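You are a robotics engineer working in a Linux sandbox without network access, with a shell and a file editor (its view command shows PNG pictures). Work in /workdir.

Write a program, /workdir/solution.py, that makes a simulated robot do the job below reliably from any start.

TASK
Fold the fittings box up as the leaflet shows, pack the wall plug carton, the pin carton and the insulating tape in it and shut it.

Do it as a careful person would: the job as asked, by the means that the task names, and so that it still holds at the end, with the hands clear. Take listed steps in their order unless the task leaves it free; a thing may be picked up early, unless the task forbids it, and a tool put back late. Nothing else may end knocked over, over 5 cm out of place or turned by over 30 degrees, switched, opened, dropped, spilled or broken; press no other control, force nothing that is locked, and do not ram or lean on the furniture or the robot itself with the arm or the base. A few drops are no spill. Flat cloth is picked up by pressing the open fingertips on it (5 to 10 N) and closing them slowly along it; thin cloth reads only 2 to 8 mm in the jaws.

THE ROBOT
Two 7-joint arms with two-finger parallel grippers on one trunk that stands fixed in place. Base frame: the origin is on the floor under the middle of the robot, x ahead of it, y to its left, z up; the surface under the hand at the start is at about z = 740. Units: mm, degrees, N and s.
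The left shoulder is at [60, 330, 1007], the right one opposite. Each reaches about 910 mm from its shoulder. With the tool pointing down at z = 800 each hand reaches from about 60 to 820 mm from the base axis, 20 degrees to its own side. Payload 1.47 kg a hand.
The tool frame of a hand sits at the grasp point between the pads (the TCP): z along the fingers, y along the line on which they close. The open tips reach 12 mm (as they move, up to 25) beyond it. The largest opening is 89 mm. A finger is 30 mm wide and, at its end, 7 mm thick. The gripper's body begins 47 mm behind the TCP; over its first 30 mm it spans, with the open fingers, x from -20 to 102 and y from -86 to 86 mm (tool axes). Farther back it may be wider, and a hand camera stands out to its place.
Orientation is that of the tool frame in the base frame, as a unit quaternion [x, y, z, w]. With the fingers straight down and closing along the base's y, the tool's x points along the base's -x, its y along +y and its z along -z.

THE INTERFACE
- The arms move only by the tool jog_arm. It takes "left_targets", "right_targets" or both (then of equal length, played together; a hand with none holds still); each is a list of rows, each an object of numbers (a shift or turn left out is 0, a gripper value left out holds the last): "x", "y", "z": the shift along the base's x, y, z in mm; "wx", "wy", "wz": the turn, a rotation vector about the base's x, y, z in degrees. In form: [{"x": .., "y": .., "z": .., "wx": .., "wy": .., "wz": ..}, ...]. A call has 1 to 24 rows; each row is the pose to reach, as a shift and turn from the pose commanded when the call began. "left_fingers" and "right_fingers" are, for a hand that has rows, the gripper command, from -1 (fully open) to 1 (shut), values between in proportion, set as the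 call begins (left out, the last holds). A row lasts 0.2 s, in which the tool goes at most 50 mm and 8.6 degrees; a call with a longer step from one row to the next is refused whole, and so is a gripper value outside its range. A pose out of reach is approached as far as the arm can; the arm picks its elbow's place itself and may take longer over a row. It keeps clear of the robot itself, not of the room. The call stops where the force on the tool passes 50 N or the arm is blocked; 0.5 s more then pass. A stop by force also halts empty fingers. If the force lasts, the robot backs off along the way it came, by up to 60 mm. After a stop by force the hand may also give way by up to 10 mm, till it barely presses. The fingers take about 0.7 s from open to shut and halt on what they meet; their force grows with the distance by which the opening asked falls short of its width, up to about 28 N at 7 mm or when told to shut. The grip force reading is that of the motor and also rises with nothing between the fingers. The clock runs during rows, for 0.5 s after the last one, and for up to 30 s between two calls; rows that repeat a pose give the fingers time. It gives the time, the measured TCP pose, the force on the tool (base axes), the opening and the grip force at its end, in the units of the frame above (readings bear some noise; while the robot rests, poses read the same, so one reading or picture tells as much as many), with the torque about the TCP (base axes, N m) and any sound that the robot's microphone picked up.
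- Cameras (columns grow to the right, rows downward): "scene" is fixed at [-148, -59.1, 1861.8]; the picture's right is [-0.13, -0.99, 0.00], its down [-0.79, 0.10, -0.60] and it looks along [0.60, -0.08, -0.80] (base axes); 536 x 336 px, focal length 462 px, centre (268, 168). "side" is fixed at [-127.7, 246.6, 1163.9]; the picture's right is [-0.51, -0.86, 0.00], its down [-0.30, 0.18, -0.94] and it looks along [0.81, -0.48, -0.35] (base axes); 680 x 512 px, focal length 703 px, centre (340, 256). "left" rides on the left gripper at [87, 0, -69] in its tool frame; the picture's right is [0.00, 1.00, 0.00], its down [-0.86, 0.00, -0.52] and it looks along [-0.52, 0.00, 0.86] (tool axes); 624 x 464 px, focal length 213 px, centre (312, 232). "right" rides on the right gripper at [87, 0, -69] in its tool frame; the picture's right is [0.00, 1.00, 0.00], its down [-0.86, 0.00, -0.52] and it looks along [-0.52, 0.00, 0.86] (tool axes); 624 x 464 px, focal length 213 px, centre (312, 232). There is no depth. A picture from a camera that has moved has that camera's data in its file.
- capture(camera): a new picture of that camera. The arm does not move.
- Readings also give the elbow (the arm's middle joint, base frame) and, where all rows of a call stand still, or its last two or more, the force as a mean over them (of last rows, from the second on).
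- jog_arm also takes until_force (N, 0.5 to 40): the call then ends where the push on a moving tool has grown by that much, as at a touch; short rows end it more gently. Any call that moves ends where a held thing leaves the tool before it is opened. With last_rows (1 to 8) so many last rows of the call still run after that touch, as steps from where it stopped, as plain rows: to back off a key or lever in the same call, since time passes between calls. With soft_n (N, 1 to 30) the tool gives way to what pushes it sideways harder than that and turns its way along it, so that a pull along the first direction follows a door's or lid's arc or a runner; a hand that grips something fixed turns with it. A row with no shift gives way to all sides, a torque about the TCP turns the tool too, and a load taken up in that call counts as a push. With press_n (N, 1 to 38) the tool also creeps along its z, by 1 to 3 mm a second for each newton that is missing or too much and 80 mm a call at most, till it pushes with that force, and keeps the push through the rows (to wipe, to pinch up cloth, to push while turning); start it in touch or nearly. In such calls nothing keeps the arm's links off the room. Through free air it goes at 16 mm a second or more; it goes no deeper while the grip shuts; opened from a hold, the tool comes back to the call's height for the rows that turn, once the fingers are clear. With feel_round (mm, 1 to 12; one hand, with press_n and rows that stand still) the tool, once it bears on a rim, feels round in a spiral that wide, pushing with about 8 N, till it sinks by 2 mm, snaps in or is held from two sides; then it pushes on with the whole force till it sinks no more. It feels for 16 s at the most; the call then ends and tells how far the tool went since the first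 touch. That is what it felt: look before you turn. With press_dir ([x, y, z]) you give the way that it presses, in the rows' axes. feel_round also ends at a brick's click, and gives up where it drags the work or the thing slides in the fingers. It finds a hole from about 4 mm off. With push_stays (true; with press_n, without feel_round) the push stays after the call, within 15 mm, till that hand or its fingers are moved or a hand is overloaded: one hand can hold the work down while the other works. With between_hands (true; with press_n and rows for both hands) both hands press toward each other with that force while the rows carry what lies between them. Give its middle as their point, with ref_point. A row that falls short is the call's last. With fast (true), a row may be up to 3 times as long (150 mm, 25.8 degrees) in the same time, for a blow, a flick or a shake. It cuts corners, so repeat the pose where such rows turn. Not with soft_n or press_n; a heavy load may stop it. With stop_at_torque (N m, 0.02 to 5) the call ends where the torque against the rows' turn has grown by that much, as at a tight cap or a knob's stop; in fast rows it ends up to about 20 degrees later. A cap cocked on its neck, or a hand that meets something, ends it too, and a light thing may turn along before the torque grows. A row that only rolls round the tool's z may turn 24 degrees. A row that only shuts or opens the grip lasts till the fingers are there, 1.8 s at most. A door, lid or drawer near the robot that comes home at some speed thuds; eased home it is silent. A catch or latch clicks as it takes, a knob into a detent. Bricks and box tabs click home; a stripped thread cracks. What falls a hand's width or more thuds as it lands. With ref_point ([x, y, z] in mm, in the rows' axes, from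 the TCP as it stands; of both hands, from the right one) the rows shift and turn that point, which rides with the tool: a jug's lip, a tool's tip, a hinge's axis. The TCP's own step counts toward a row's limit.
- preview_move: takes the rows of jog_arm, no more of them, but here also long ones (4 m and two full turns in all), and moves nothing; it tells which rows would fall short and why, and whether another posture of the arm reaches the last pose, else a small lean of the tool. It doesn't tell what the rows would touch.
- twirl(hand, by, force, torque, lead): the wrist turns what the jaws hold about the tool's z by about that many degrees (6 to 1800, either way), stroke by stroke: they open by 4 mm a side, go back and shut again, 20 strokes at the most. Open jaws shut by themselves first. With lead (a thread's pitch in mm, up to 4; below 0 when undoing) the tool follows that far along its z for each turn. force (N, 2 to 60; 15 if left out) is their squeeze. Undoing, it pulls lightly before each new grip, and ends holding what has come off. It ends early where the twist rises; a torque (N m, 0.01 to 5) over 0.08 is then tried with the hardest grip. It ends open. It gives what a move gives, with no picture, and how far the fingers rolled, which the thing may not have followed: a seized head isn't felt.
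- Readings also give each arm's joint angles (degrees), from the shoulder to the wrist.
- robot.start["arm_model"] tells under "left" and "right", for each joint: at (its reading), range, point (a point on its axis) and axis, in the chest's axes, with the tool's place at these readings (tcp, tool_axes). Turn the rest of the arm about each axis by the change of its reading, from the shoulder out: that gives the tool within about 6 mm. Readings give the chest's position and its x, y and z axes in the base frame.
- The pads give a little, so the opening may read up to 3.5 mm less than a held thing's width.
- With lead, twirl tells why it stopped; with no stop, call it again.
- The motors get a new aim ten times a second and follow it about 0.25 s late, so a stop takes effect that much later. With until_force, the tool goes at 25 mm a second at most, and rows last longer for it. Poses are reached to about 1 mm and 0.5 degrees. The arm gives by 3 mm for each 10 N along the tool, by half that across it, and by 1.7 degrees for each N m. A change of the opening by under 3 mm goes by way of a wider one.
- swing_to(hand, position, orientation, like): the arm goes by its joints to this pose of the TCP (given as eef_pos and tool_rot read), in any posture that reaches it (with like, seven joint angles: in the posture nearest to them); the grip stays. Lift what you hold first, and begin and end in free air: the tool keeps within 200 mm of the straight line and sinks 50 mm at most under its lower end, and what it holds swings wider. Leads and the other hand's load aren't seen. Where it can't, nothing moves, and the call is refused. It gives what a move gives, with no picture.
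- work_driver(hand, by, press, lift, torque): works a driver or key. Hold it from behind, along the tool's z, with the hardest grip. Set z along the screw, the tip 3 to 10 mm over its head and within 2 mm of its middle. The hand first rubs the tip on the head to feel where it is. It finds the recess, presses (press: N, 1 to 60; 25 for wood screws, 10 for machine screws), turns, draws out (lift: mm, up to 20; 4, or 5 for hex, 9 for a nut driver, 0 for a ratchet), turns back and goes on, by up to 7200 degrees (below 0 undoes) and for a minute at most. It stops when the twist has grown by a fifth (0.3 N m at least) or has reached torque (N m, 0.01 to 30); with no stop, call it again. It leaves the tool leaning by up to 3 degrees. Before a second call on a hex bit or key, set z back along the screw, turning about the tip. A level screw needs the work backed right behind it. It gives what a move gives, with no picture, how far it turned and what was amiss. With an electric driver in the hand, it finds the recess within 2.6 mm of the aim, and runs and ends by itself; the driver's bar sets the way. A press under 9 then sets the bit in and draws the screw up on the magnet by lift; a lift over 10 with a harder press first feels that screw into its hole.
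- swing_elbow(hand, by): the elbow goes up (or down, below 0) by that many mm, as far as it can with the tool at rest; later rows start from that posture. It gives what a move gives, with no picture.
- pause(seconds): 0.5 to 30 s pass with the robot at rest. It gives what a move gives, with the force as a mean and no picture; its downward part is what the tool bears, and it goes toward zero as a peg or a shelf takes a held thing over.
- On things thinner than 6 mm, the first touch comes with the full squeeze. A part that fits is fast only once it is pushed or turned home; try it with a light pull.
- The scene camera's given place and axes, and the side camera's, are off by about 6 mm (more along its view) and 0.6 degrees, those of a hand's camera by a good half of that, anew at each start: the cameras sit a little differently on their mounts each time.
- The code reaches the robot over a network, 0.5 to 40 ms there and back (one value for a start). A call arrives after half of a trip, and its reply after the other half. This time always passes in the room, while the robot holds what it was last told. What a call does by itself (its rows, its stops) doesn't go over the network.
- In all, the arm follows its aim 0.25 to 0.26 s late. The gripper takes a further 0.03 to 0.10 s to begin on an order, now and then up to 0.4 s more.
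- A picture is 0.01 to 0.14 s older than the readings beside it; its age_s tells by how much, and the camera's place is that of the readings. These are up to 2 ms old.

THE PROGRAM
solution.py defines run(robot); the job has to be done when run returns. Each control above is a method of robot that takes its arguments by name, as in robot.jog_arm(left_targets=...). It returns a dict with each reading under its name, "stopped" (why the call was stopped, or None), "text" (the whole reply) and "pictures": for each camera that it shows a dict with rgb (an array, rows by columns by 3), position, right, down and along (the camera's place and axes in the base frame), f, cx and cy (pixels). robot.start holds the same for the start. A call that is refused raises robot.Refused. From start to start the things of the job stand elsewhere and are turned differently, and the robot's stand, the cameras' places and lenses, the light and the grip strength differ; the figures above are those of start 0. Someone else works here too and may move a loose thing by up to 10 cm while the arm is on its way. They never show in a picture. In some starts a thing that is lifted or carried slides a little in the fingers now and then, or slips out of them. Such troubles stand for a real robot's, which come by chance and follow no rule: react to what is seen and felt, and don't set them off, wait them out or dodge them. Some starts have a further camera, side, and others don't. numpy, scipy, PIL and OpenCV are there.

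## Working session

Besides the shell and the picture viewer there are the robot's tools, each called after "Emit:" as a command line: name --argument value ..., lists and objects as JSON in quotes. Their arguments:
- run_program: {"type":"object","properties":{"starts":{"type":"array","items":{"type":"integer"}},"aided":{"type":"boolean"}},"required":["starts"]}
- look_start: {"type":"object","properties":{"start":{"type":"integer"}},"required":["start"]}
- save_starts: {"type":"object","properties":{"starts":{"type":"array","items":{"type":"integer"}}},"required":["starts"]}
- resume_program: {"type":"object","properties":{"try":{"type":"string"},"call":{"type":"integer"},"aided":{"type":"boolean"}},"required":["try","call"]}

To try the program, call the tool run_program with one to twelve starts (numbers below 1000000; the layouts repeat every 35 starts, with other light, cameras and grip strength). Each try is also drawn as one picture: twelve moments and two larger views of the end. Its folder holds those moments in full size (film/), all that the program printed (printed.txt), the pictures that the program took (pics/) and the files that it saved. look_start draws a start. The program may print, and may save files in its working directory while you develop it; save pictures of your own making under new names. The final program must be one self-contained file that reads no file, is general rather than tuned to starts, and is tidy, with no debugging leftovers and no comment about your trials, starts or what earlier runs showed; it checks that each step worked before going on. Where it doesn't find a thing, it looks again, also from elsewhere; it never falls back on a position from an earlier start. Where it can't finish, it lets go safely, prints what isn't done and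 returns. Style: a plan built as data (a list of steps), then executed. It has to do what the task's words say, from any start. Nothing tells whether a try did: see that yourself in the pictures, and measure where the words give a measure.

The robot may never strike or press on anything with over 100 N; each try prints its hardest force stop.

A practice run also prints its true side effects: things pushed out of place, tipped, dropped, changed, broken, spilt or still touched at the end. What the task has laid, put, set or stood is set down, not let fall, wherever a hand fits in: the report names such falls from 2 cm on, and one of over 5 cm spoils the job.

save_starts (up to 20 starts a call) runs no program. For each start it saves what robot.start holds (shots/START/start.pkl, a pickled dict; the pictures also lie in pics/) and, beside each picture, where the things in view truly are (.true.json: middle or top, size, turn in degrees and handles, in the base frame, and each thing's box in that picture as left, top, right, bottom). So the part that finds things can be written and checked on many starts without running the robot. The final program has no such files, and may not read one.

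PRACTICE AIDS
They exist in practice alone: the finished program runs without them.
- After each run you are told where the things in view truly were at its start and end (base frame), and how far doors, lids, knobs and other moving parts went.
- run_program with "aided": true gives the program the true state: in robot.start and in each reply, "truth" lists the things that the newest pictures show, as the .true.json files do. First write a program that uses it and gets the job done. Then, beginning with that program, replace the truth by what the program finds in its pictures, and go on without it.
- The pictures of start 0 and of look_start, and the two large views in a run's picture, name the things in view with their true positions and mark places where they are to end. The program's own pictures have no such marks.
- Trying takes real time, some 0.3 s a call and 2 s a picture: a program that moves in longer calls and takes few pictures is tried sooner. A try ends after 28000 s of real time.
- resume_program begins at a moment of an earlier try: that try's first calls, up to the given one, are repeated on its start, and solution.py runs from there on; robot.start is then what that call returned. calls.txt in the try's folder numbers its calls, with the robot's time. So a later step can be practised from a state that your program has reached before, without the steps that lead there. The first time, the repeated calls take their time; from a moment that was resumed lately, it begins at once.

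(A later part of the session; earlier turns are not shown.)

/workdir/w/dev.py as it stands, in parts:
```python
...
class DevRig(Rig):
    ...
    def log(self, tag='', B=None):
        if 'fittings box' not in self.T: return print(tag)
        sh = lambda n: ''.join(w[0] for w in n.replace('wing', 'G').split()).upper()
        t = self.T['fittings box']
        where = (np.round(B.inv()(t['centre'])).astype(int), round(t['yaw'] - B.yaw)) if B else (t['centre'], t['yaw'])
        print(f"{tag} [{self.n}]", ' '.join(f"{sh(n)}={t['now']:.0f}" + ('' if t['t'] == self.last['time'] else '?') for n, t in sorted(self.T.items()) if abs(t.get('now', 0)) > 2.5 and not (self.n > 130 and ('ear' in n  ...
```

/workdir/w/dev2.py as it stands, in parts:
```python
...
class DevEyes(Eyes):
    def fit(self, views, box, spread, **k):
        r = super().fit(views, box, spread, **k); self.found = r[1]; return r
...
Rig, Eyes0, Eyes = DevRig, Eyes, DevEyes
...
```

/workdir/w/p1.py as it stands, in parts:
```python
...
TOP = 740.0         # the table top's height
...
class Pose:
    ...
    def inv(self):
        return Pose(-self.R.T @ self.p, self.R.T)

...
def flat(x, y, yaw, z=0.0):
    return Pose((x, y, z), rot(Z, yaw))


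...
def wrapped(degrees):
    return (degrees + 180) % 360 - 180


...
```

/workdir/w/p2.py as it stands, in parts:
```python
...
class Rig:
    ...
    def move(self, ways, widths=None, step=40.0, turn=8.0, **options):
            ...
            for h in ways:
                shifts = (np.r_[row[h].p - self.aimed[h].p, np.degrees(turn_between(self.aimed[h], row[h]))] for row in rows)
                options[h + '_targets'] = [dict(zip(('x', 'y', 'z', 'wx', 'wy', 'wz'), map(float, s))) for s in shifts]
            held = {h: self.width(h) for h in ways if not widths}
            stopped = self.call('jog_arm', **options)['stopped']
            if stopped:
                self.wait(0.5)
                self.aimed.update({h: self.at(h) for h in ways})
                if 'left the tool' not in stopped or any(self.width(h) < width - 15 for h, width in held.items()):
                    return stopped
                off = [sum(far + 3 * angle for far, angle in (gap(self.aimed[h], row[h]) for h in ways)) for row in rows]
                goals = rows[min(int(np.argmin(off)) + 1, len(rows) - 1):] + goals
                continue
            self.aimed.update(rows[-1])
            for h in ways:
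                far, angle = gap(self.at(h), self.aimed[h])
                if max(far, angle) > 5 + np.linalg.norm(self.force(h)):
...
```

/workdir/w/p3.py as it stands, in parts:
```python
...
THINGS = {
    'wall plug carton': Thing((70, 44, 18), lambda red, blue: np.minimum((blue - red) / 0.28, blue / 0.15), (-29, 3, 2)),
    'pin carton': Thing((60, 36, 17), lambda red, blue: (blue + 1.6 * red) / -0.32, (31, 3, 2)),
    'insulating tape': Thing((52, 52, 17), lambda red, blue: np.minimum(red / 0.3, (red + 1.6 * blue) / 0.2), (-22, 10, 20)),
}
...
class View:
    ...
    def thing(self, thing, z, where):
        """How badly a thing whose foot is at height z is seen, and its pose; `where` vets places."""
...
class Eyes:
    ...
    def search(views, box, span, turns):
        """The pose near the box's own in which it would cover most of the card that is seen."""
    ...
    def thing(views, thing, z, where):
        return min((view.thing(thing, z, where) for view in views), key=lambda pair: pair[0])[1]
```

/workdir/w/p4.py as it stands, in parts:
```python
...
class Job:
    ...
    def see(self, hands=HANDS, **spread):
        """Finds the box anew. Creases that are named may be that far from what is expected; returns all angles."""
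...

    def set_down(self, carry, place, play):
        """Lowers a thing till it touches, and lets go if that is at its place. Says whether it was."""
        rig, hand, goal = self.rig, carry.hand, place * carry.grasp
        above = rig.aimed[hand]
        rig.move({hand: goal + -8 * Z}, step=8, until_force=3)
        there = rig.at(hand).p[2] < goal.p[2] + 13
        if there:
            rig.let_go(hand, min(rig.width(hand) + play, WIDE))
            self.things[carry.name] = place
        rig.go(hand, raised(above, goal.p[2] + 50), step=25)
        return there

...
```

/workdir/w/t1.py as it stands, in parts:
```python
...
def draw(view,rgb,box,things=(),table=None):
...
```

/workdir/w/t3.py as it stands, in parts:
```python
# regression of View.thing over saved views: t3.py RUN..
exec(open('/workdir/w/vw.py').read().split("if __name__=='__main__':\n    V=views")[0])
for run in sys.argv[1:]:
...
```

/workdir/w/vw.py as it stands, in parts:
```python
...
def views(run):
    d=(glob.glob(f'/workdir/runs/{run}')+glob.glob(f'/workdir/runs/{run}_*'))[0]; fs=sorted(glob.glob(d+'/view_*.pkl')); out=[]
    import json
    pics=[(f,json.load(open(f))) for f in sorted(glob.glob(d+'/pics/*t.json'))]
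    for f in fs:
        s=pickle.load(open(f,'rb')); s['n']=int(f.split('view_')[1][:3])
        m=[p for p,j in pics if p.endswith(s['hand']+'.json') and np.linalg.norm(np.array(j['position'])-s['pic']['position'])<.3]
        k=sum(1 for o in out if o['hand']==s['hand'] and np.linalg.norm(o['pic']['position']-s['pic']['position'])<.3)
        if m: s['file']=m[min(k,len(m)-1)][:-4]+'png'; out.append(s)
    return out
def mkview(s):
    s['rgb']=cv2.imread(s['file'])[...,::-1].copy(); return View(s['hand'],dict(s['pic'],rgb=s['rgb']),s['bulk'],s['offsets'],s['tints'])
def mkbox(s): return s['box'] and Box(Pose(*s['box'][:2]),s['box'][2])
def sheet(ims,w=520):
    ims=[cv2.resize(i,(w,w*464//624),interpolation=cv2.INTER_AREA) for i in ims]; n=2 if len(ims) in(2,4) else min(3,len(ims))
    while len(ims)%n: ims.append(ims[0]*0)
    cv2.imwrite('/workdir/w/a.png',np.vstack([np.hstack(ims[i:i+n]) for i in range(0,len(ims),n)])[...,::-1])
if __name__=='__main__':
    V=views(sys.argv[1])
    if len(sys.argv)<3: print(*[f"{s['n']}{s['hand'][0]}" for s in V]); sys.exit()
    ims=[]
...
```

Emit:
run_program --starts '[17,37,56,42,60,65]' --aided true

```text
start 17: the program ran to its end; ended at 573 s after 319 calls; force stops 0; side effects: none; picture: runs/050_start17/film.png
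truly, at the start (base frame, mm): fittings box middle [566.0, -92.0, 741.0], turned -66.0 degrees; wall plug carton middle [392.0, 85.0, 749.0], turned 133.0 degrees; fittings box inside top [569.0, -90.0, 742.0], turned -66.0 degrees; pin carton middle [823.0, -201.0, 748.0], turned -98.0 degrees; insulating tape middle [548.0, 164.0, 748.0], turned -32.0 degrees; fittings box left inner wall middle [499.0, 57.0, 741.0], turned to -0.0 degrees (shut 90.0, open 0.0); fittings box left wall top middle [510.0, 31.0, 741.0], turned to -0.0 degrees (shut 90.0, open 0.0); fittings box left outer wall middle [522.0, 6.0, 741.0], turned to -0.0 degrees (shut 90.0, open 0.0); fittings box left front ear middle [459.0, -31.0, 741.0], turned to -0.0 degrees (shut 90.0, open 0.0); fittings box left back ear middle [591.0, 28.0, 741.0], turned to 0.0 degrees (shut 90.0, open 0.0); fittings box front wall middle [498.0, -122.0, 741.0], turned to 0.0 degrees (shut 90.0, open 0.0); fittings box left lid wing middle [664.0, 52.0, 741.0], turned to 0.0 degrees (shut 90.0, open 0.0); fittings box right front ear middle [540.0, -212.0, 741.0], turned to -0.0 degrees (shut 90.0, open 0.0); fittings box back wall middle [634.0, -62.0, 741.0], turned to -0.0 degrees (shut 90.0, open 0.0); fittings box right outer wall middle [609.0, -190.0, 741.0], turned to -0.0 degrees (shut 90.0, open 0.0); fittings box right wall top middle [621.0, -216.0, 741.0], turned to -0.0 degrees (shut 90.0, open 0.0)
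truly, at the end (base frame, mm): fittings box middle [499.0, -14.0, 741.0], turned -74.0 degrees; wall plug carton middle [488.0, 13.0, 751.0], turned 15.0 degrees; fittings box inside top [503.0, -13.0, 742.0], turned -74.0 degrees; pin carton middle [506.0, -44.0, 750.0], turned 17.0 degrees; insulating tape middle [494.0, 3.0, 768.0], turned -26.0 degrees; fittings box right wall top middle [520.0, -90.0, 793.0], turned to 93.9 degrees (shut 90.0, open 0.0); fittings box right front ear middle [492.0, -98.0, 766.0], turned to 89.4 degrees (shut 90.0, open 0.0); fittings box left wall top middle [478.0, 62.0, 793.0], turned to 94.4 degrees (shut 90.0, open 0.0); fittings box right outer wall middle [521.0, -92.0, 767.0], turned to 89.5 degrees (shut 90.0, open 0.0); fittings box right inner wall middle [519.0, -87.0, 767.0], turned to 85.3 degrees (shut 90.0, open 0.0); fittings box right lid wing middle [517.0, -83.0, 772.0], turned to 95.1 degrees (shut 90.0, open 0.0); fittings box left outer wall middle [477.0, 64.0, 767.0], turned to 89.5 degrees (shut 90.0, open 0.0); fittings box left back ear middle [504.0, 69.0, 765.0], turned to 89.4 degrees (shut 90.0, open 0.0); fittings box left front ear middle [450.0, 54.0, 766.0], turned to 89.4 degrees (shut 90.0, open 0.0); fittings box left inner wall middle [478.0, 59.0, 767.0], turned to 84.8 degrees (shut 90.0, open 0.0); fittings box left lid wing middle [479.0, 54.0, 772.0], turned to 94.8 degrees (shut 90.0, open 0.0)
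truly, parts that move: fittings box left inner wall turns from 90 (shut) to 0 (open) degrees: -0 at the start, -0.1 to 106.1 on the way, 84.8 at the end; fittings box left wall top turns from 90 (shut) to 0 (open) degrees: -0 at the start, -0.1 to 102 on the way, 94.4 at the end; fittings box left outer wall turns from 90 (shut) to 0 (open) degrees: -0 at the start, -0 to 90.6 on the way, 89.5 at the end; fittings box left front ear turns from 90 (shut) to 0 (open) degrees: -0 at the start, -0 to 162.7 on the way, 89.4 at the end; fittings box left back ear turns from 90 (shut) to 0 (open) degrees: 0 at the start, 0 to 161.3 on the way, 89.4 at the end; fittings box front wall turns from 90 (shut) to 0 (open) degrees: 0 at the start, -0.4 to 90.1 on the way, 86.8 at the end; fittings box left lid wing turns from 90 (shut) to 0 (open) degrees: 0 at the start, -0.7 to 163.1 on the way, 94.8 at the end; fittings box right front ear turns from 90 (shut) to 0 (open) degrees: -0 at the start, -0 to 159.8 on the way, 89.4 at the end
END BW=92? FW=87? LLG=95 L=91? RLG=95 TF=88? | [-2  0  1] 1 tilt 0

start 37: the program ran to its end; ended at 572 s after 317 calls; force stops 0; side effects: none; picture: runs/050_start37/film.png
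truly, at the start (base frame, mm): fittings box middle [584.0, 12.0, 741.0], turned -91.0 degrees; wall plug carton middle [789.0, 210.0, 749.0], turned 81.0 degrees; fittings box inside top [588.0, 12.0, 742.0], turned -91.0 degrees; pin carton middle [793.0, -242.0, 748.0], turned -41.0 degrees; insulating tape middle [672.0, 275.0, 748.0], turned 79.0 degrees; fittings box right inner wall middle [582.0, -151.0, 741.0], turned to -0.0 degrees (shut 90.0, open 0.0); fittings box right wall top middle [582.0, -123.0, 741.0], turned to -0.0 degrees (shut 90.0, open 0.0); fittings box right outer wall middle [582.0, -95.0, 741.0], turned to -0.0 degrees (shut 90.0, open 0.0); fittings box right back ear middle [655.0, -88.0, 741.0], turned to 0.0 degrees (shut 90.0, open 0.0); fittings box right front ear middle [510.0, -86.0, 741.0], turned to -0.0 degrees (shut 90.0, open 0.0); wide washer middle [560.0, -403.0, 759.0], turned 0.0 degrees; fittings box right lid wing middle [732.0, -82.0, 741.0], turned to 0.0 degrees (shut 90.0, open 0.0); shelf bracket middle [699.0, -395.0, 780.0], turned -86.0 degrees; wide washer middle [560.0, -458.0, 759.0], turned 0.0 degrees; fittings box back wall middle [659.0, 11.0, 741.0], turned to -0.0 degrees (shut 90.0, open 0.0); fittings box front wall middle [510.0, 13.0, 741.0], turned to 0.0 degrees (shut 90.0, open 0.0)
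truly, at the end (base frame, mm): fittings box middle [566.0, -4.0, 741.0], turned -84.0 degrees; wall plug carton middle [558.0, 22.0, 751.0], turned 7.0 degrees; fittings box inside top [570.0, -4.0, 742.0], turned -84.0 degrees; pin carton middle [561.0, -36.0, 750.0], turned 6.0 degrees; insulating tape middle [565.0, 14.0, 768.0], turned 45.0 degrees; wide washer middle [560.0, -403.0, 759.0], turned 0.0 degrees; wide washer middle [560.0, -458.0, 759.0], turned 0.0 degrees; wide washer middle [560.0, -513.0, 759.0], turned 0.0 degrees; washer holder middle [560.0, -485.0, 751.0], turned -90.0 degrees; wide washer middle [560.0, -568.0, 759.0], turned 0.0 degrees; dome nut middle [560.0, -650.0, 748.0], turned 0.0 degrees; shelf bracket middle [699.0, -395.0, 780.0], turned -86.0 degrees; dome nut middle [560.0, -697.0, 748.0], turned 25.0 degrees; fittings box left wall top middle [558.0, 74.0, 793.0], turned to 95.3 degrees (shut 90.0, open 0.0); fittings box right wall top middle [574.0, -83.0, 793.0], turned to 93.5 degrees (shut 90.0, open 0.0); fittings box right front ear middle [545.0, -86.0, 767.0], turned to 89.4 degrees (shut 90.0, open 0.0)
truly, parts that move: fittings box right inner wall turns from 90 (shut) to 0 (open) degrees: -0 at the start, -0 to 106.4 on the way, 85.7 at the end; fittings box right wall top turns from 90 (shut) to 0 (open) degrees: -0 at the start, -0 to 102.7 on the way, 93.5 at the end; fittings box right outer wall turns from 90 (shut) to 0 (open) degrees: -0 at the start, -2.2 to 90.7 on the way, 89.5 at the end; fittings box right back ear turns from 90 (shut) to 0 (open) degrees: 0 at the start, -0.2 to 172 on the way, 89.4 at the end; fittings box right front ear turns from 90 (shut) to 0 (open) degrees: -0 at the start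, -0 to 161.8 on the way, 89.4 at the end; fittings box right lid wing turns from 90 (shut) to 0 (open) degrees: 0 at the start, 0 to 165.3 on the way, 95.6 at the end; fittings box back wall turns from 90 (shut) to 0 (open) degrees: -0 at the start, -0 to 141.3 on the way, 91.5 at the end; fittings box front wall turns from 90 (shut) to 0 (open) degrees: 0 at the start, -0.7 to 89.4 on the way, 86 at the end
END BW=92? FW=86? LLG=95? L=91? RLG=96? TF=88? | [ 0 -2  1] -0 tilt 0

start 56: the program ran to its end; ended at 586 s after 323 calls; force stops 0; side effects: none; picture: runs/050_start56/film.png
truly, at the start (base frame, mm): fittings box middle [596.0, -26.0, 741.0], turned -90.0 degrees; wall plug carton middle [745.0, 224.0, 749.0], turned 44.0 degrees; fittings box inside top [600.0, -26.0, 742.0], turned -90.0 degrees; pin carton middle [730.0, -273.0, 748.0], turned -117.0 degrees; insulating tape middle [637.0, 209.0, 748.0], turned 174.0 degrees; fittings box right front ear middle [523.0, -125.0, 741.0], turned to -0.0 degrees (shut 90.0, open 0.0); fittings box left inner wall middle [596.0, 137.0, 741.0], turned to -0.0 degrees (shut 90.0, open 0.0); fittings box left front ear middle [523.0, 73.0, 741.0], turned to -0.0 degrees (shut 90.0, open 0.0); fittings box left wall top middle [596.0, 109.0, 741.0], turned to -0.0 degrees (shut 90.0, open 0.0); fittings box right wall top middle [595.0, -161.0, 741.0], turned to -0.0 degrees (shut 90.0, open 0.0); fittings box front wall middle [521.0, -26.0, 741.0], turned to 0.0 degrees (shut 90.0, open 0.0); fittings box right inner wall middle [595.0, -189.0, 741.0], turned to -0.0 degrees (shut 90.0, open 0.0); fittings box right outer wall middle [595.0, -133.0, 741.0], turned to -0.0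 degrees (shut 90.0, open 0.0); fittings box left outer wall middle [596.0, 81.0, 741.0], turned to -0.0 degrees (shut 90.0, open 0.0); fittings box left back ear middle [669.0, 73.0, 741.0], turned to 0.0 degrees (shut 90.0, open 0.0); fittings box right back ear middle [668.0, -126.0, 741.0], turned to 0.0 degrees (shut 90.0, open 0.0)
truly, at the end (base frame, mm): fittings box middle [568.0, -6.0, 741.0], turned -87.0 degrees; wall plug carton middle [560.0, 25.0, 751.0], turned 3.0 degrees; fittings box inside top [572.0, -6.0, 742.0], turned -87.0 degrees; pin carton middle [562.0, -36.0, 750.0], turned 3.0 degrees; insulating tape middle [567.0, 19.0, 768.0], turned 164.0 degrees; wide washer middle [560.0, -403.0, 759.0], turned 0.0 degrees; wide washer middle [560.0, -458.0, 759.0], turned 0.0 degrees; wide washer middle [560.0, -513.0, 759.0], turned 0.0 degrees; washer holder middle [560.0, -485.0, 751.0], turned -90.0 degrees; wide washer middle [560.0, -568.0, 759.0], turned 0.0 degrees; dome nut middle [560.0, -650.0, 748.0], turned 0.0 degrees; shelf bracket middle [699.0, -395.0, 780.0], turned -86.0 degrees; dome nut middle [560.0, -697.0, 748.0], turned 25.0 degrees; fittings box right wall top middle [572.0, -85.0, 793.0], turned to 93.0 degrees (shut 90.0, open 0.0); fittings box right front ear middle [543.0, -86.0, 766.0], turned to 89.4 degrees (shut 90.0, open 0.0); bedside shelf middle [685.0, -590.0, 756.0], turned -90.0 degrees
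truly, parts that move: fittings box right front ear turns from 90 (shut) to 0 (open) degrees: -0 at the start, -0 to 162 on the way, 89.4 at the end; fittings box left inner wall turns from 90 (shut) to 0 (open) degrees: -0 at the start, -0 to 107.3 on the way, 85.5 at the end; fittings box left front ear turns from 90 (shut) to 0 (open) degrees: -0 at the start, -0 to 164.7 on the way, 89.4 at the end; fittings box left wall top turns from 90 (shut) to 0 (open) degrees: -0 at the start, -0 to 102.8 on the way, 93.7 at the end; fittings box right wall top turns from 90 (shut) to 0 (open) degrees: -0 at the start, -0 to 102.7 on the way, 93 at the end; fittings box front wall turns from 90 (shut) to 0 (open) degrees: 0 at the start, -0.7 to 89.7 on the way, 87 at the end; fittings box right inner wall turns from 90 (shut) to 0 (open) degrees: -0 at the start, -0 to 106.9 on the way, 86.2 at the end; fittings box right outer wall turns from 90 (shut) to 0 (open) degrees: -0 at the start, -1.8 to 90.7 on the way, 89.5 at the end
END BW=92? FW=87? LLG=95? L=91? RLG=96? TF=88? | [1 0 1] -1 tilt 0

start 42: the program ran to its end; ended at 667 s after 371 calls; force stops 0; side effects: none; picture: runs/050_start42/film.png
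truly, at the start (base frame, mm): fittings box middle [485.0, -53.0, 741.0], turned -81.0 degrees; wall plug carton middle [569.0, 109.0, 749.0], turned 41.0 degrees; fittings box inside top [489.0, -52.0, 742.0], turned -81.0 degrees; pin carton middle [845.0, -177.0, 748.0], turned -92.0 degrees; insulating tape middle [419.0, 135.0, 750.0], turned -168.0 degrees; fittings box right inner wall middle [511.0, -214.0, 741.0], turned to -0.0 degrees (shut 90.0, open 0.0); fittings box right wall top middle [507.0, -186.0, 741.0], turned to -0.0 degrees (shut 90.0, open 0.0); fittings box right outer wall middle [502.0, -159.0, 741.0], turned to -0.0 degrees (shut 90.0, open 0.0); fittings box right back ear middle [573.0, -139.0, 741.0], turned to 0.0 degrees (shut 90.0, open 0.0); fittings box right front ear middle [429.0, -163.0, 741.0], turned to -0.0 degrees (shut 90.0, open 0.0); fittings box left inner wall middle [458.0, 108.0, 741.0], turned to -0.0 degrees (shut 90.0, open 0.0); fittings box right lid wing middle [647.0, -119.0, 741.0], turned to 0.0 degrees (shut 90.0, open 0.0); fittings box left wall top middle [463.0, 81.0, 741.0], turned to -0.0 degrees (shut 90.0, open 0.0); fittings box left outer wall middle [467.0, 53.0, 741.0], turned to -0.0 degrees (shut 90.0, open 0.0); fittings box left front ear middle [397.0, 33.0, 741.0], turned to -0.0 degrees (shut 90.0, open 0.0); fittings box left back ear middle [540.0, 57.0, 741.0], turned to 0.0 degrees (shut 90.0, open 0.0)
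truly, at the end (base frame, mm): fittings box middle [485.0, -60.0, 741.0], turned -70.0 degrees; wall plug carton middle [475.0, -34.0, 751.0], turned 18.0 degrees; fittings box inside top [489.0, -59.0, 742.0], turned -70.0 degrees; pin carton middle [492.0, -92.0, 750.0], turned 20.0 degrees; insulating tape middle [482.0, -47.0, 768.0], turned 155.0 degrees; fittings box right wall top middle [513.0, -134.0, 793.0], turned to 91.9 degrees (shut 90.0, open 0.0); fittings box right front ear middle [485.0, -144.0, 767.0], turned to 89.4 degrees (shut 90.0, open 0.0); fittings box right outer wall middle [513.0, -136.0, 767.0], turned to 89.5 degrees (shut 90.0, open 0.0); fittings box right lid wing middle [509.0, -127.0, 772.0], turned to 94.7 degrees (shut 90.0, open 0.0); fittings box right inner wall middle [512.0, -132.0, 768.0], turned to 87.3 degrees (shut 90.0, open 0.0); fittings box right back ear middle [538.0, -125.0, 765.0], turned to 89.4 degrees (shut 90.0, open 0.0); fittings box front wall middle [438.0, -78.0, 767.0], turned to 85.4 degrees (shut 90.0, open 0.0); fittings box tuck flap middle [441.0, -77.0, 766.0], turned to 88.4 degrees (shut 90.0, open 0.0); fittings box lid middle [485.0, -60.0, 791.0], turned to 91.0 degrees (shut 90.0, open 0.0)
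truly, parts that move: fittings box right inner wall turns from 90 (shut) to 0 (open) degrees: -0 at the start, -0 to 106 on the way, 87.3 at the end; fittings box right wall top turns from 90 (shut) to 0 (open) degrees: -0 at the start, -0 to 102.6 on the way, 91.9 at the end; fittings box right outer wall turns from 90 (shut) to 0 (open) degrees: -0 at the start, -1.8 to 90.7 on the way, 89.5 at the end; fittings box right back ear turns from 90 (shut) to 0 (open) degrees: 0 at the start, -0.3 to 172 on the way, 89.4 at the end; fittings box right front ear turns from 90 (shut) to 0 (open) degrees: -0 at the start, -0 to 160.9 on the way, 89.4 at the end; fittings box left inner wall turns from 90 (shut) to 0 (open) degrees: -0 at the start, -0 to 106.9 on the way, 84 at the end; fittings box right lid wing turns from 90 (shut) to 0 (open) degrees: 0 at the start, 0 to 163.9 on the way, 94.7 at the end; fittings box left wall top turns from 90 (shut) to 0 (open) degrees: -0 at the start, -0.1 to 101 on the way, 95.2 at the end
END BW=92? FW=85 LLG=95? L=91 RLG=95 TF=88 | [-1 -2  1] -0 tilt 0

start 60: the program ran to its end; ended at 612 s after 350 calls; force stops 0; side effects: none; picture: runs/050_start60/film.png
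truly, at the start (base frame, mm): fittings box middle [599.0, -241.0, 741.0], turned -68.0 degrees; wall plug carton middle [635.0, -11.0, 749.0], turned 44.0 degrees; fittings box inside top [603.0, -239.0, 742.0], turned -68.0 degrees; pin carton middle [795.0, -265.0, 750.0], turned -166.0 degrees; insulating tape middle [460.0, -52.0, 748.0], turned -157.0 degrees; fittings box front wall middle [530.0, -269.0, 741.0], turned to 0.0 degrees (shut 90.0, open 0.0); fittings box right front ear middle [569.0, -360.0, 741.0], turned to 0.0 degrees (shut 90.0, open 0.0); fittings box left front ear middle [494.0, -176.0, 741.0], turned to -0.0 degrees (shut 90.0, open 0.0); fittings box right outer wall middle [639.0, -340.0, 741.0], turned to 0.0 degrees (shut 90.0, open 0.0); fittings box left outer wall middle [559.0, -142.0, 741.0], turned to -0.0 degrees (shut 90.0, open 0.0); fittings box right wall top middle [650.0, -366.0, 741.0], turned to -0.0 degrees (shut 90.0, open 0.0); fittings box left wall top middle [548.0, -116.0, 741.0], turned to -0.0 degrees (shut 90.0, open 0.0); fittings box left inner wall middle [538.0, -90.0, 741.0], turned to -0.0 degrees (shut 90.0, open 0.0); fittings box right inner wall middle [660.0, -392.0, 741.0], turned to -0.0 degrees (shut 90.0, open 0.0); fittings box back wall middle [668.0, -213.0, 741.0], turned to -0.0 degrees (shut 90.0, open 0.0); fittings box right back ear middle [704.0, -306.0, 741.0], turned to 0.0 degrees (shut 90.0, open 0.0)
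truly, at the end (base frame, mm): fittings box middle [471.0, -126.0, 741.0], turned -72.0 degrees; wall plug carton middle [462.0, -101.0, 751.0], turned 17.0 degrees; fittings box inside top [474.0, -125.0, 742.0], turned -72.0 degrees; pin carton middle [478.0, -163.0, 750.0], turned -163.0 degrees; insulating tape middle [471.0, -112.0, 768.0], turned -148.0 degrees; fittings box right wall top middle [494.0, -202.0, 793.0], turned to 94.4 degrees (shut 90.0, open 0.0); fittings box right front ear middle [466.0, -210.0, 767.0], turned to 89.4 degrees (shut 90.0, open 0.0); fittings box right outer wall middle [495.0, -204.0, 767.0], turned to 89.5 degrees (shut 90.0, open 0.0); fittings box right lid wing middle [491.0, -195.0, 772.0], turned to 93.8 degrees (shut 90.0, open 0.0); fittings box right inner wall middle [493.0, -199.0, 767.0], turned to 84.8 degrees (shut 90.0, open 0.0); fittings box right back ear middle [520.0, -193.0, 765.0], turned to 89.4 degrees (shut 90.0, open 0.0); fittings box front wall middle [423.0, -142.0, 767.0], turned to 86.4 degrees (shut 90.0, open 0.0); fittings box tuck flap middle [426.0, -141.0, 766.0], turned to 88.5 degrees (shut 90.0, open 0.0); fittings box lid middle [470.0, -127.0, 791.0], turned to 91.0 degrees (shut 90.0, open 0.0); fittings box back wall middle [516.0, -112.0, 767.0], turned to 91.5 degrees (shut 90.0, open 0.0); fittings box left wall top middle [447.0, -51.0, 793.0], turned to 93.0 degrees (shut 90.0, open 0.0)
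truly, parts that move: fittings box front wall turns from 90 (shut) to 0 (open) degrees: 0 at the start, -0.9 to 89.3 on the way, 86.4 at the end; fittings box right front ear turns from 90 (shut) to 0 (open) degrees: 0 at the start, 0 to 162.1 on the way, 89.4 at the end; fittings box left front ear turns from 90 (shut) to 0 (open) degrees: -0 at the start, -0 to 163.5 on the way, 89.4 at the end; fittings box right outer wall turns from 90 (shut) to 0 (open) degrees: 0 at the start, -2.1 to 90.7 on the way, 89.5 at the end; fittings box left outer wall turns from 90 (shut) to 0 (open) degrees: -0 at the start, -1.4 to 90.8 on the way, 89.5 at the end; fittings box right wall top turns from 90 (shut) to 0 (open) degrees: -0 at the start, -0 to 103 on the way, 94.4 at the end; fittings box left wall top turns from 90 (shut) to 0 (open) degrees: -0 at the start, -0 to 102 on the way, 93 at the end; fittings box left inner wall turns from 90 (shut) to 0 (open) degrees: -0 at the start, -0 to 108.9 on the way, 86.2 at the end
END BW=92 FW=86 LLG=98? L=91 RLG=94 TF=88 | [ 1 -1  1] 1 tilt 0

start 65: the program ran to its end; ended at 368 s after 216 calls; force stops 0; side effects: fit plugs is still touched; picture: runs/050_start65/film.png
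truly, at the start (base frame, mm): fittings box middle [560.0, -182.0, 741.0], turned -74.0 degrees; wall plug carton middle [382.0, -13.0, 749.0], turned 59.0 degrees; fittings box inside top [564.0, -181.0, 742.0], turned -74.0 degrees; pin carton middle [869.0, -318.0, 748.0], turned -129.0 degrees; insulating tape middle [530.0, 0.0, 750.0], turned -37.0 degrees; fittings box front wall middle [489.0, -203.0, 741.0], turned to -0.0 degrees (shut 90.0, open 0.0); fittings box right front ear middle [518.0, -298.0, 741.0], turned to -0.0 degrees (shut 90.0, open 0.0); fittings box left front ear middle [463.0, -107.0, 741.0], turned to -0.0 degrees (shut 90.0, open 0.0); fittings box left inner wall middle [515.0, -26.0, 741.0], turned to -0.0 degrees (shut 90.0, open 0.0); fittings box right outer wall middle [590.0, -285.0, 741.0], turned to -0.0 degrees (shut 90.0, open 0.0); fittings box left wall top middle [523.0, -52.0, 741.0], turned to -0.0 degrees (shut 90.0, open 0.0); fittings box left outer wall middle [530.0, -79.0, 741.0], turned to -0.0 degrees (shut 90.0, open 0.0); fittings box right wall top middle [598.0, -312.0, 741.0], turned to -0.0 degrees (shut 90.0, open 0.0); fittings box right inner wall middle [605.0, -339.0, 741.0], turned to -0.0 degrees (shut 90.0, open 0.0); fittings box back wall middle [632.0, -161.0, 741.0], turned to 0.0 degrees (shut 90.0, open 0.0); fittings box right back ear middle [658.0, -257.0, 741.0], turned to 0.0 degrees (shut 90.0, open 0.0)
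truly, at the end (base frame, mm): fittings box middle [485.0, -234.0, 741.0], turned -118.0 degrees; wall plug carton middle [536.0, -83.0, 824.0], turned 166.0 degrees; fittings box inside top [489.0, -236.0, 742.0], turned -118.0 degrees; pin carton middle [869.0, -318.0, 748.0], turned -129.0 degrees; insulating tape middle [601.0, 25.0, 748.0], turned 69.0 degrees; fittings box left wall top middle [523.0, -165.0, 793.0], turned to 93.5 degrees (shut 90.0, open 0.0); fittings box left front ear middle [496.0, -151.0, 767.0], turned to 89.4 degrees (shut 90.0, open 0.0); fittings box left outer wall middle [524.0, -163.0, 767.0], turned to 89.4 degrees (shut 90.0, open 0.0); fittings box left inner wall middle [521.0, -167.0, 767.0], turned to 85.6 degrees (shut 90.0, open 0.0); fittings box left lid wing middle [579.0, -180.0, 841.0], turned to -0.7 degrees (shut 90.0, open 0.0); fittings box left back ear middle [548.0, -179.0, 767.0], turned to 89.4 degrees (shut 90.0, open 0.0); fittings box front wall middle [441.0, -210.0, 767.0], turned to 85.1 degrees (shut 90.0, open 0.0); fittings box lid middle [535.0, -261.0, 840.0], turned to -0.8 degrees (shut 90.0, open 0.0); fittings box back wall middle [529.0, -258.0, 767.0], turned to 85.7 degrees (shut 90.0, open 0.0); fittings box tuck flap middle [540.0, -264.0, 910.0], turned to 0.4 degrees (shut 90.0, open 0.0); fittings box right lid wing middle [491.0, -341.0, 841.0], turned to 0.2 degrees (shut 90.0, open 0.0)
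truly, parts that move: fittings box front wall turns from 90 (shut) to 0 (open) degrees: -0 at the start, -0.5 to 89.5 on the way, 85.1 at the end; fittings box right front ear turns from 90 (shut) to 0 (open) degrees: -0 at the start, -0 to 161.3 on the way, 89.4 at the end; fittings box left front ear turns from 90 (shut) to 0 (open) degrees: -0 at the start, -0 to 164.4 on the way, 89.4 at the end; fittings box left inner wall turns from 90 (shut) to 0 (open) degrees: -0 at the start, -0 to 106.4 on the way, 85.6 at the end; fittings box right outer wall turns from 90 (shut) to 0 (open) degrees: -0 at the start, -1.7 to 90.7 on the way, 89.4 at the end; fittings box left wall top turns from 90 (shut) to 0 (open) degrees: -0 at the start, -0 to 99.3 on the way, 93.5 at the end; fittings box left outer wall turns from 90 (shut) to 0 (open) degrees: -0 at the start, -0 to 91.9 on the way, 89.4 at the end; fittings box right wall top turns from 90 (shut) to 0 (open) degrees: -0 at the start, -0.1 to 102.8 on the way, 94.2 at the end
FAILED 15 pack the wall plug carton [216]: the wall plug carton does not go into the tray
```

```bash
cd /workdir/w; cat > an.py <<'E'
# anomalies in run logs: an.py RUN
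import sys,glob,re
for d in sorted(sum((glob.glob(f'/workdir/runs/{r}*') for r in sys.argv[1:]),[])):
    step=''; out=[]
    for l in open(d+'/log.txt'):
        l=re.sub(r'\s+',' ',l.strip())
        if l.startswith('=='): step=l.split()[1]; continue
        m=re.match(r'see \[(\d+)\] found (\S+) moved \[ ?(\S+) (\S+?) ?\] (\S+)(.*)',l)
        if m:
            n,f,x,y,a,rest=m.groups(); e=re.search(r'\| \[ ?(\S+) (\S+) \S+\] (\S+)',rest); err=e and (max(abs(float(e[1])),abs(float(e[2])))>4 or abs(float(e[3]))>2)
            if float(f)<.55 or err or step not in('3','10') and (max(abs(float(x)),abs(float(y)))>7.5 or abs(float(a))>3): out.append(f'<{step}> see[{n}] f{f} mv {x},{y},{a}'+(f' ERR {e[1]},{e[2]},{e[3]}' if err else ''))
            if step=='6':
                b=re.search(r'bw (\d+)',rest)
                if not 69<int(b[1])<80: out.append(f'<6> bw {b[1]}')
        elif l.startswith('folded'):
            w=l.split()
            if 'False' in l or float(w[-3])-float(w[-2])<1.5: out.append(f'<{step}> '+l)
        elif l.startswith(('take','set_down')):
            e=re.search(r'(True|False).*\[ ?(\S+) (\S+?) ?\] (\S+) z(\d+) t(\d+)',l)
            if 'False' in l or e and (max(abs(float(e[2])),abs(float(e[3])))>4.5 or abs(float(e[4]))>5 or int(e[6])>3): out.append(f'<{step}> '+l)
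        elif 'left the tool' in l:
            if step!='3': out.append(f'<{step}> '+l[:7]+'left-tool '+' '.join(l.split()[-2:]))
        elif l.startswith('posture'):
            if int(l.split()[-1])>140: out.append(f'<{step}> P'+l.split()[1][0]+l.split()[-1])
        elif l.startswith(('offsets','W ','END')) or 'heard: click' in l: pass
        else: out.append(f'<{step}> '+l[:150])
    print(d.split('/')[-1]+':',' | '.join(out))
E
python3 an.py 050; tail -14 ../runs/050_start65/log.txt | cut -c1-200
```

```text
050_start17: <21> folded lid True 7.6 7.5 95
050_start37: <5> Pr162 | <21> folded lid True 8.5 8.7 45
050_start42: <0> swing wanted [ 27. -0. 5. 118. 0. 53. -65.] got [ 48 -1 -16 118 0 53 -65] | <15> see[221] f0.81 mv 4.8,-0.4,0.3 ERR -6,0,-0 | <16> look_for [258] pin carton True pin [ 1.3 -0.1] -2 z8 t0 | <16> take [258] right tilt 10 0 [505. 145.] False 0.0 pin [ 1.3 -0.1] -2 z8 t0 | <17> see[302] f0.83 mv 7.3,-1.3,-0.1 ERR -8,0,0 | <17> see[310] f0.96 mv -8.1,-0.1,0.2
050_start56: <5> Pr161 | <17> swing wanted [ -37. 3. 45. 113. -9. 56. -143.] got [ -24 3 32 113 -8 56 -144]
050_start60: <16> swing wanted [ 32. -3. -4. 114. -0. 54. 0.] got [ 16 -3 11 115 1 54 -1] | <16> look_for [251] pin carton True pin [1.5 2.2] -1 z8 t0 | <16> take [251] left tilt 10 180 [165. 325.] False 0.0 pin [1.5 2.2] -1 z8 t0 | <16> see[261] f0.82 mv 9.1,-0.5,0.0 ERR -8,2,0 | <17> see[281] f0.78 mv 9.1,-0.6,-0.0 ERR -8,2,-0 | <17> see[289] f0.96 mv -8.6,0.8,0.1
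050_start65: <15> take [194] left tilt 10 0 [ 45. 405.] True 44.0 wall [-30.8 -7.5] -3 z9 t0 | <15> set_down [201] [168. 110.] False wall [ 90.2 283.5] -12 z79 t1 | <15> see[204] f0.82 mv 57.2,-8.,-17.4 | <15> set_down [208] [222. 86.] False wall [ 68.2 348.5] 6 z78 t1 | <15> see[211] f0.79 mv 38.6,1.3,-17.0 | <15> set_down [215] [259. 65.] False wall [ 56.2 399.5] 25 z84 t10 | <15> FAILED the wall plug carton does not go into the tray [ 33 27 12 106 -16 40 -140] [ -8 -28 -5 133 -2 75 -11] BW=86 FW=85 | [ 7 15 1] -14 tilt 0
== 13 roll the left wall [156] t=286 real=486 BW=86 FW=87 LBE=91? LFE=91? RBE=89 RFE=89 RIW=85 ROW=90 RWT=96 | [ 0 -1  1] -1 tilt 0
   see [161] found 0.74 moved [-0.9 -0.5] 0.3 fw 84 bw 86 lid -0 : BW=86 FW=86 LBE=91? LFE=91? RBE=89 RFE=89 RIW=85 ROW=90 RWT=96 | [ 1 -1  1] 0 tilt 0
   [177] heard: click
== 14 set the tray down [178] t=310 real=527 BW=86? FW=86? | [1 0 1] -1 tilt 0
   see [185] found 0.76 moved [2.6 0.3] -0.3 fw 85 bw 85 lid -1 : BW=86? FW=85? | [-1  0  1] 0 tilt 0
== 15 pack the wall plug carton [185] t=317 real=537 BW=86? FW=85? | [-1  0  1] 0 tilt 0
   take [194] left tilt 10 0 [ 45. 405.] True 44.0 wall [-30.8  -7.5] -3 z9 t0
   see [197] found 0.86 moved [ 0.5 -1.3] 0.3 fw 86 bw 86 lid 0 : BW=86 FW=85 | [-2  2  1] 0 tilt 0
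   set_down [201] [168. 110.] False wall [ 90.2 283.5] -12 z79 t1
   see [204] found 0.82 moved [57.2 -8. ] -17.4 fw 86 bw 83 lid 0 : BW=86 FW=85 | [1 1 1] -1 tilt 0
   set_down [208] [222.  86.] False wall [ 68.2 348.5] 6 z78 t1
   see [211] found 0.79 moved [38.6  1.3] -17.0 fw 86 bw 85 lid 0 : BW=86 FW=85 | [3 1 1] 0 tilt 0
   set_down [215] [259.  65.] False wall [ 56.2 399.5] 25 z84 t10
FAILED the wall plug carton does not go into the tray [  33   27   12  106  -16   40 -140] [ -8 -28  -5 133  -2  75 -11] BW=86 FW=85 | [ 7 15  1] -14 tilt 0
```

View /workdir/runs/050_start65/film.png

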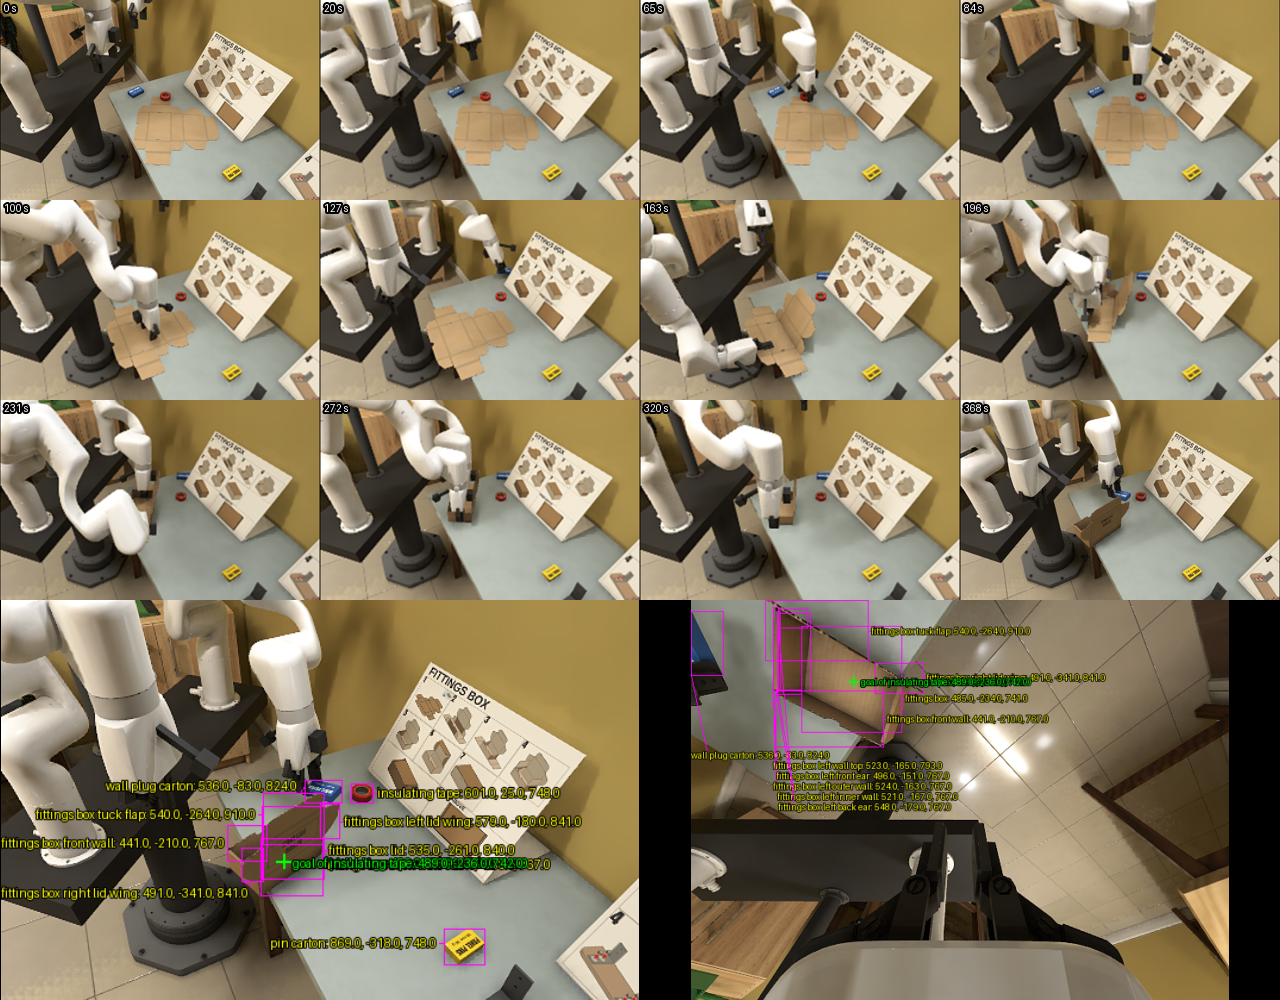

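```bash
cd /workdir/w; cat > t6.py <<'E'
# held things in the hand camera + gate fits
exec(open('/workdir/w/vw.py').read().split("if __name__=='__main__':\n    V=views")[0])
ims=[]
for d in sys.argv[2:]:
  for s in views(d):
    v=None
    for k,th in THINGS.items():
        t=s['T'].get(k)
        if not t or t['t']!=s['now']: continue
        if np.linalg.norm(np.array(t['centre'])-s['pic']['position'])<150 and t['centre'][2]>TOP+30:
            v=mkview(s); z=t['centre'][2]-th.size[2]/2; e,p=v.thing(th,z,lambda p:True); P=flat(*t['centre'][:2],t['yaw'],z)
            print(d,s['n'],s['hand'][0],k[:3],round(e,1),p and (P.inv()*p).p.round(1), p and round(wrapped(2*(p.yaw-P.yaw))/2))
            if f"{s['n']}" in sys.argv[1].split(','):
                b=Eyes(None); b.offsets=s['offsets']; f=b.fit([v],mkbox(s),{'others':4}); im=draw(v,s['rgb'],f[0],[(th,p)]); cv2.putText(im,f"{s['n']}{s['hand'][0]}",(5,20),0,.7,(255,255,0),2); ims.append(im)
if ims: sheet(ims)
E
OMP_NUM_THREADS=1 python3 t6.py 197,261,281,302 050_start65 050_start60 050_start42 050_start17 050_start37
```

```text
050_start60 228 l wal 4.7 [-1.   1.1  0. ] 4
050_start60 261 l pin inf None None
050_start60 281 l ins 4.5 [ 3.8 -0.3  0. ] -26
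050_start42 221 l wal 3.8 [-0.8 -0.2  0. ] -3
050_start42 282 r pin inf None None
050_start42 302 l ins 4.2 [2.4 1.2 0. ] 32
050_start17 196 l wal 4.4 [ 0.4 -0.   0. ] 0
050_start17 230 r pin inf None None
050_start17 250 l ins 4.7 [ 0.  -1.7  0. ] -15
050_start37 194 l wal inf None None
050_start37 228 r pin inf None None
050_start37 248 l ins inf None None
```

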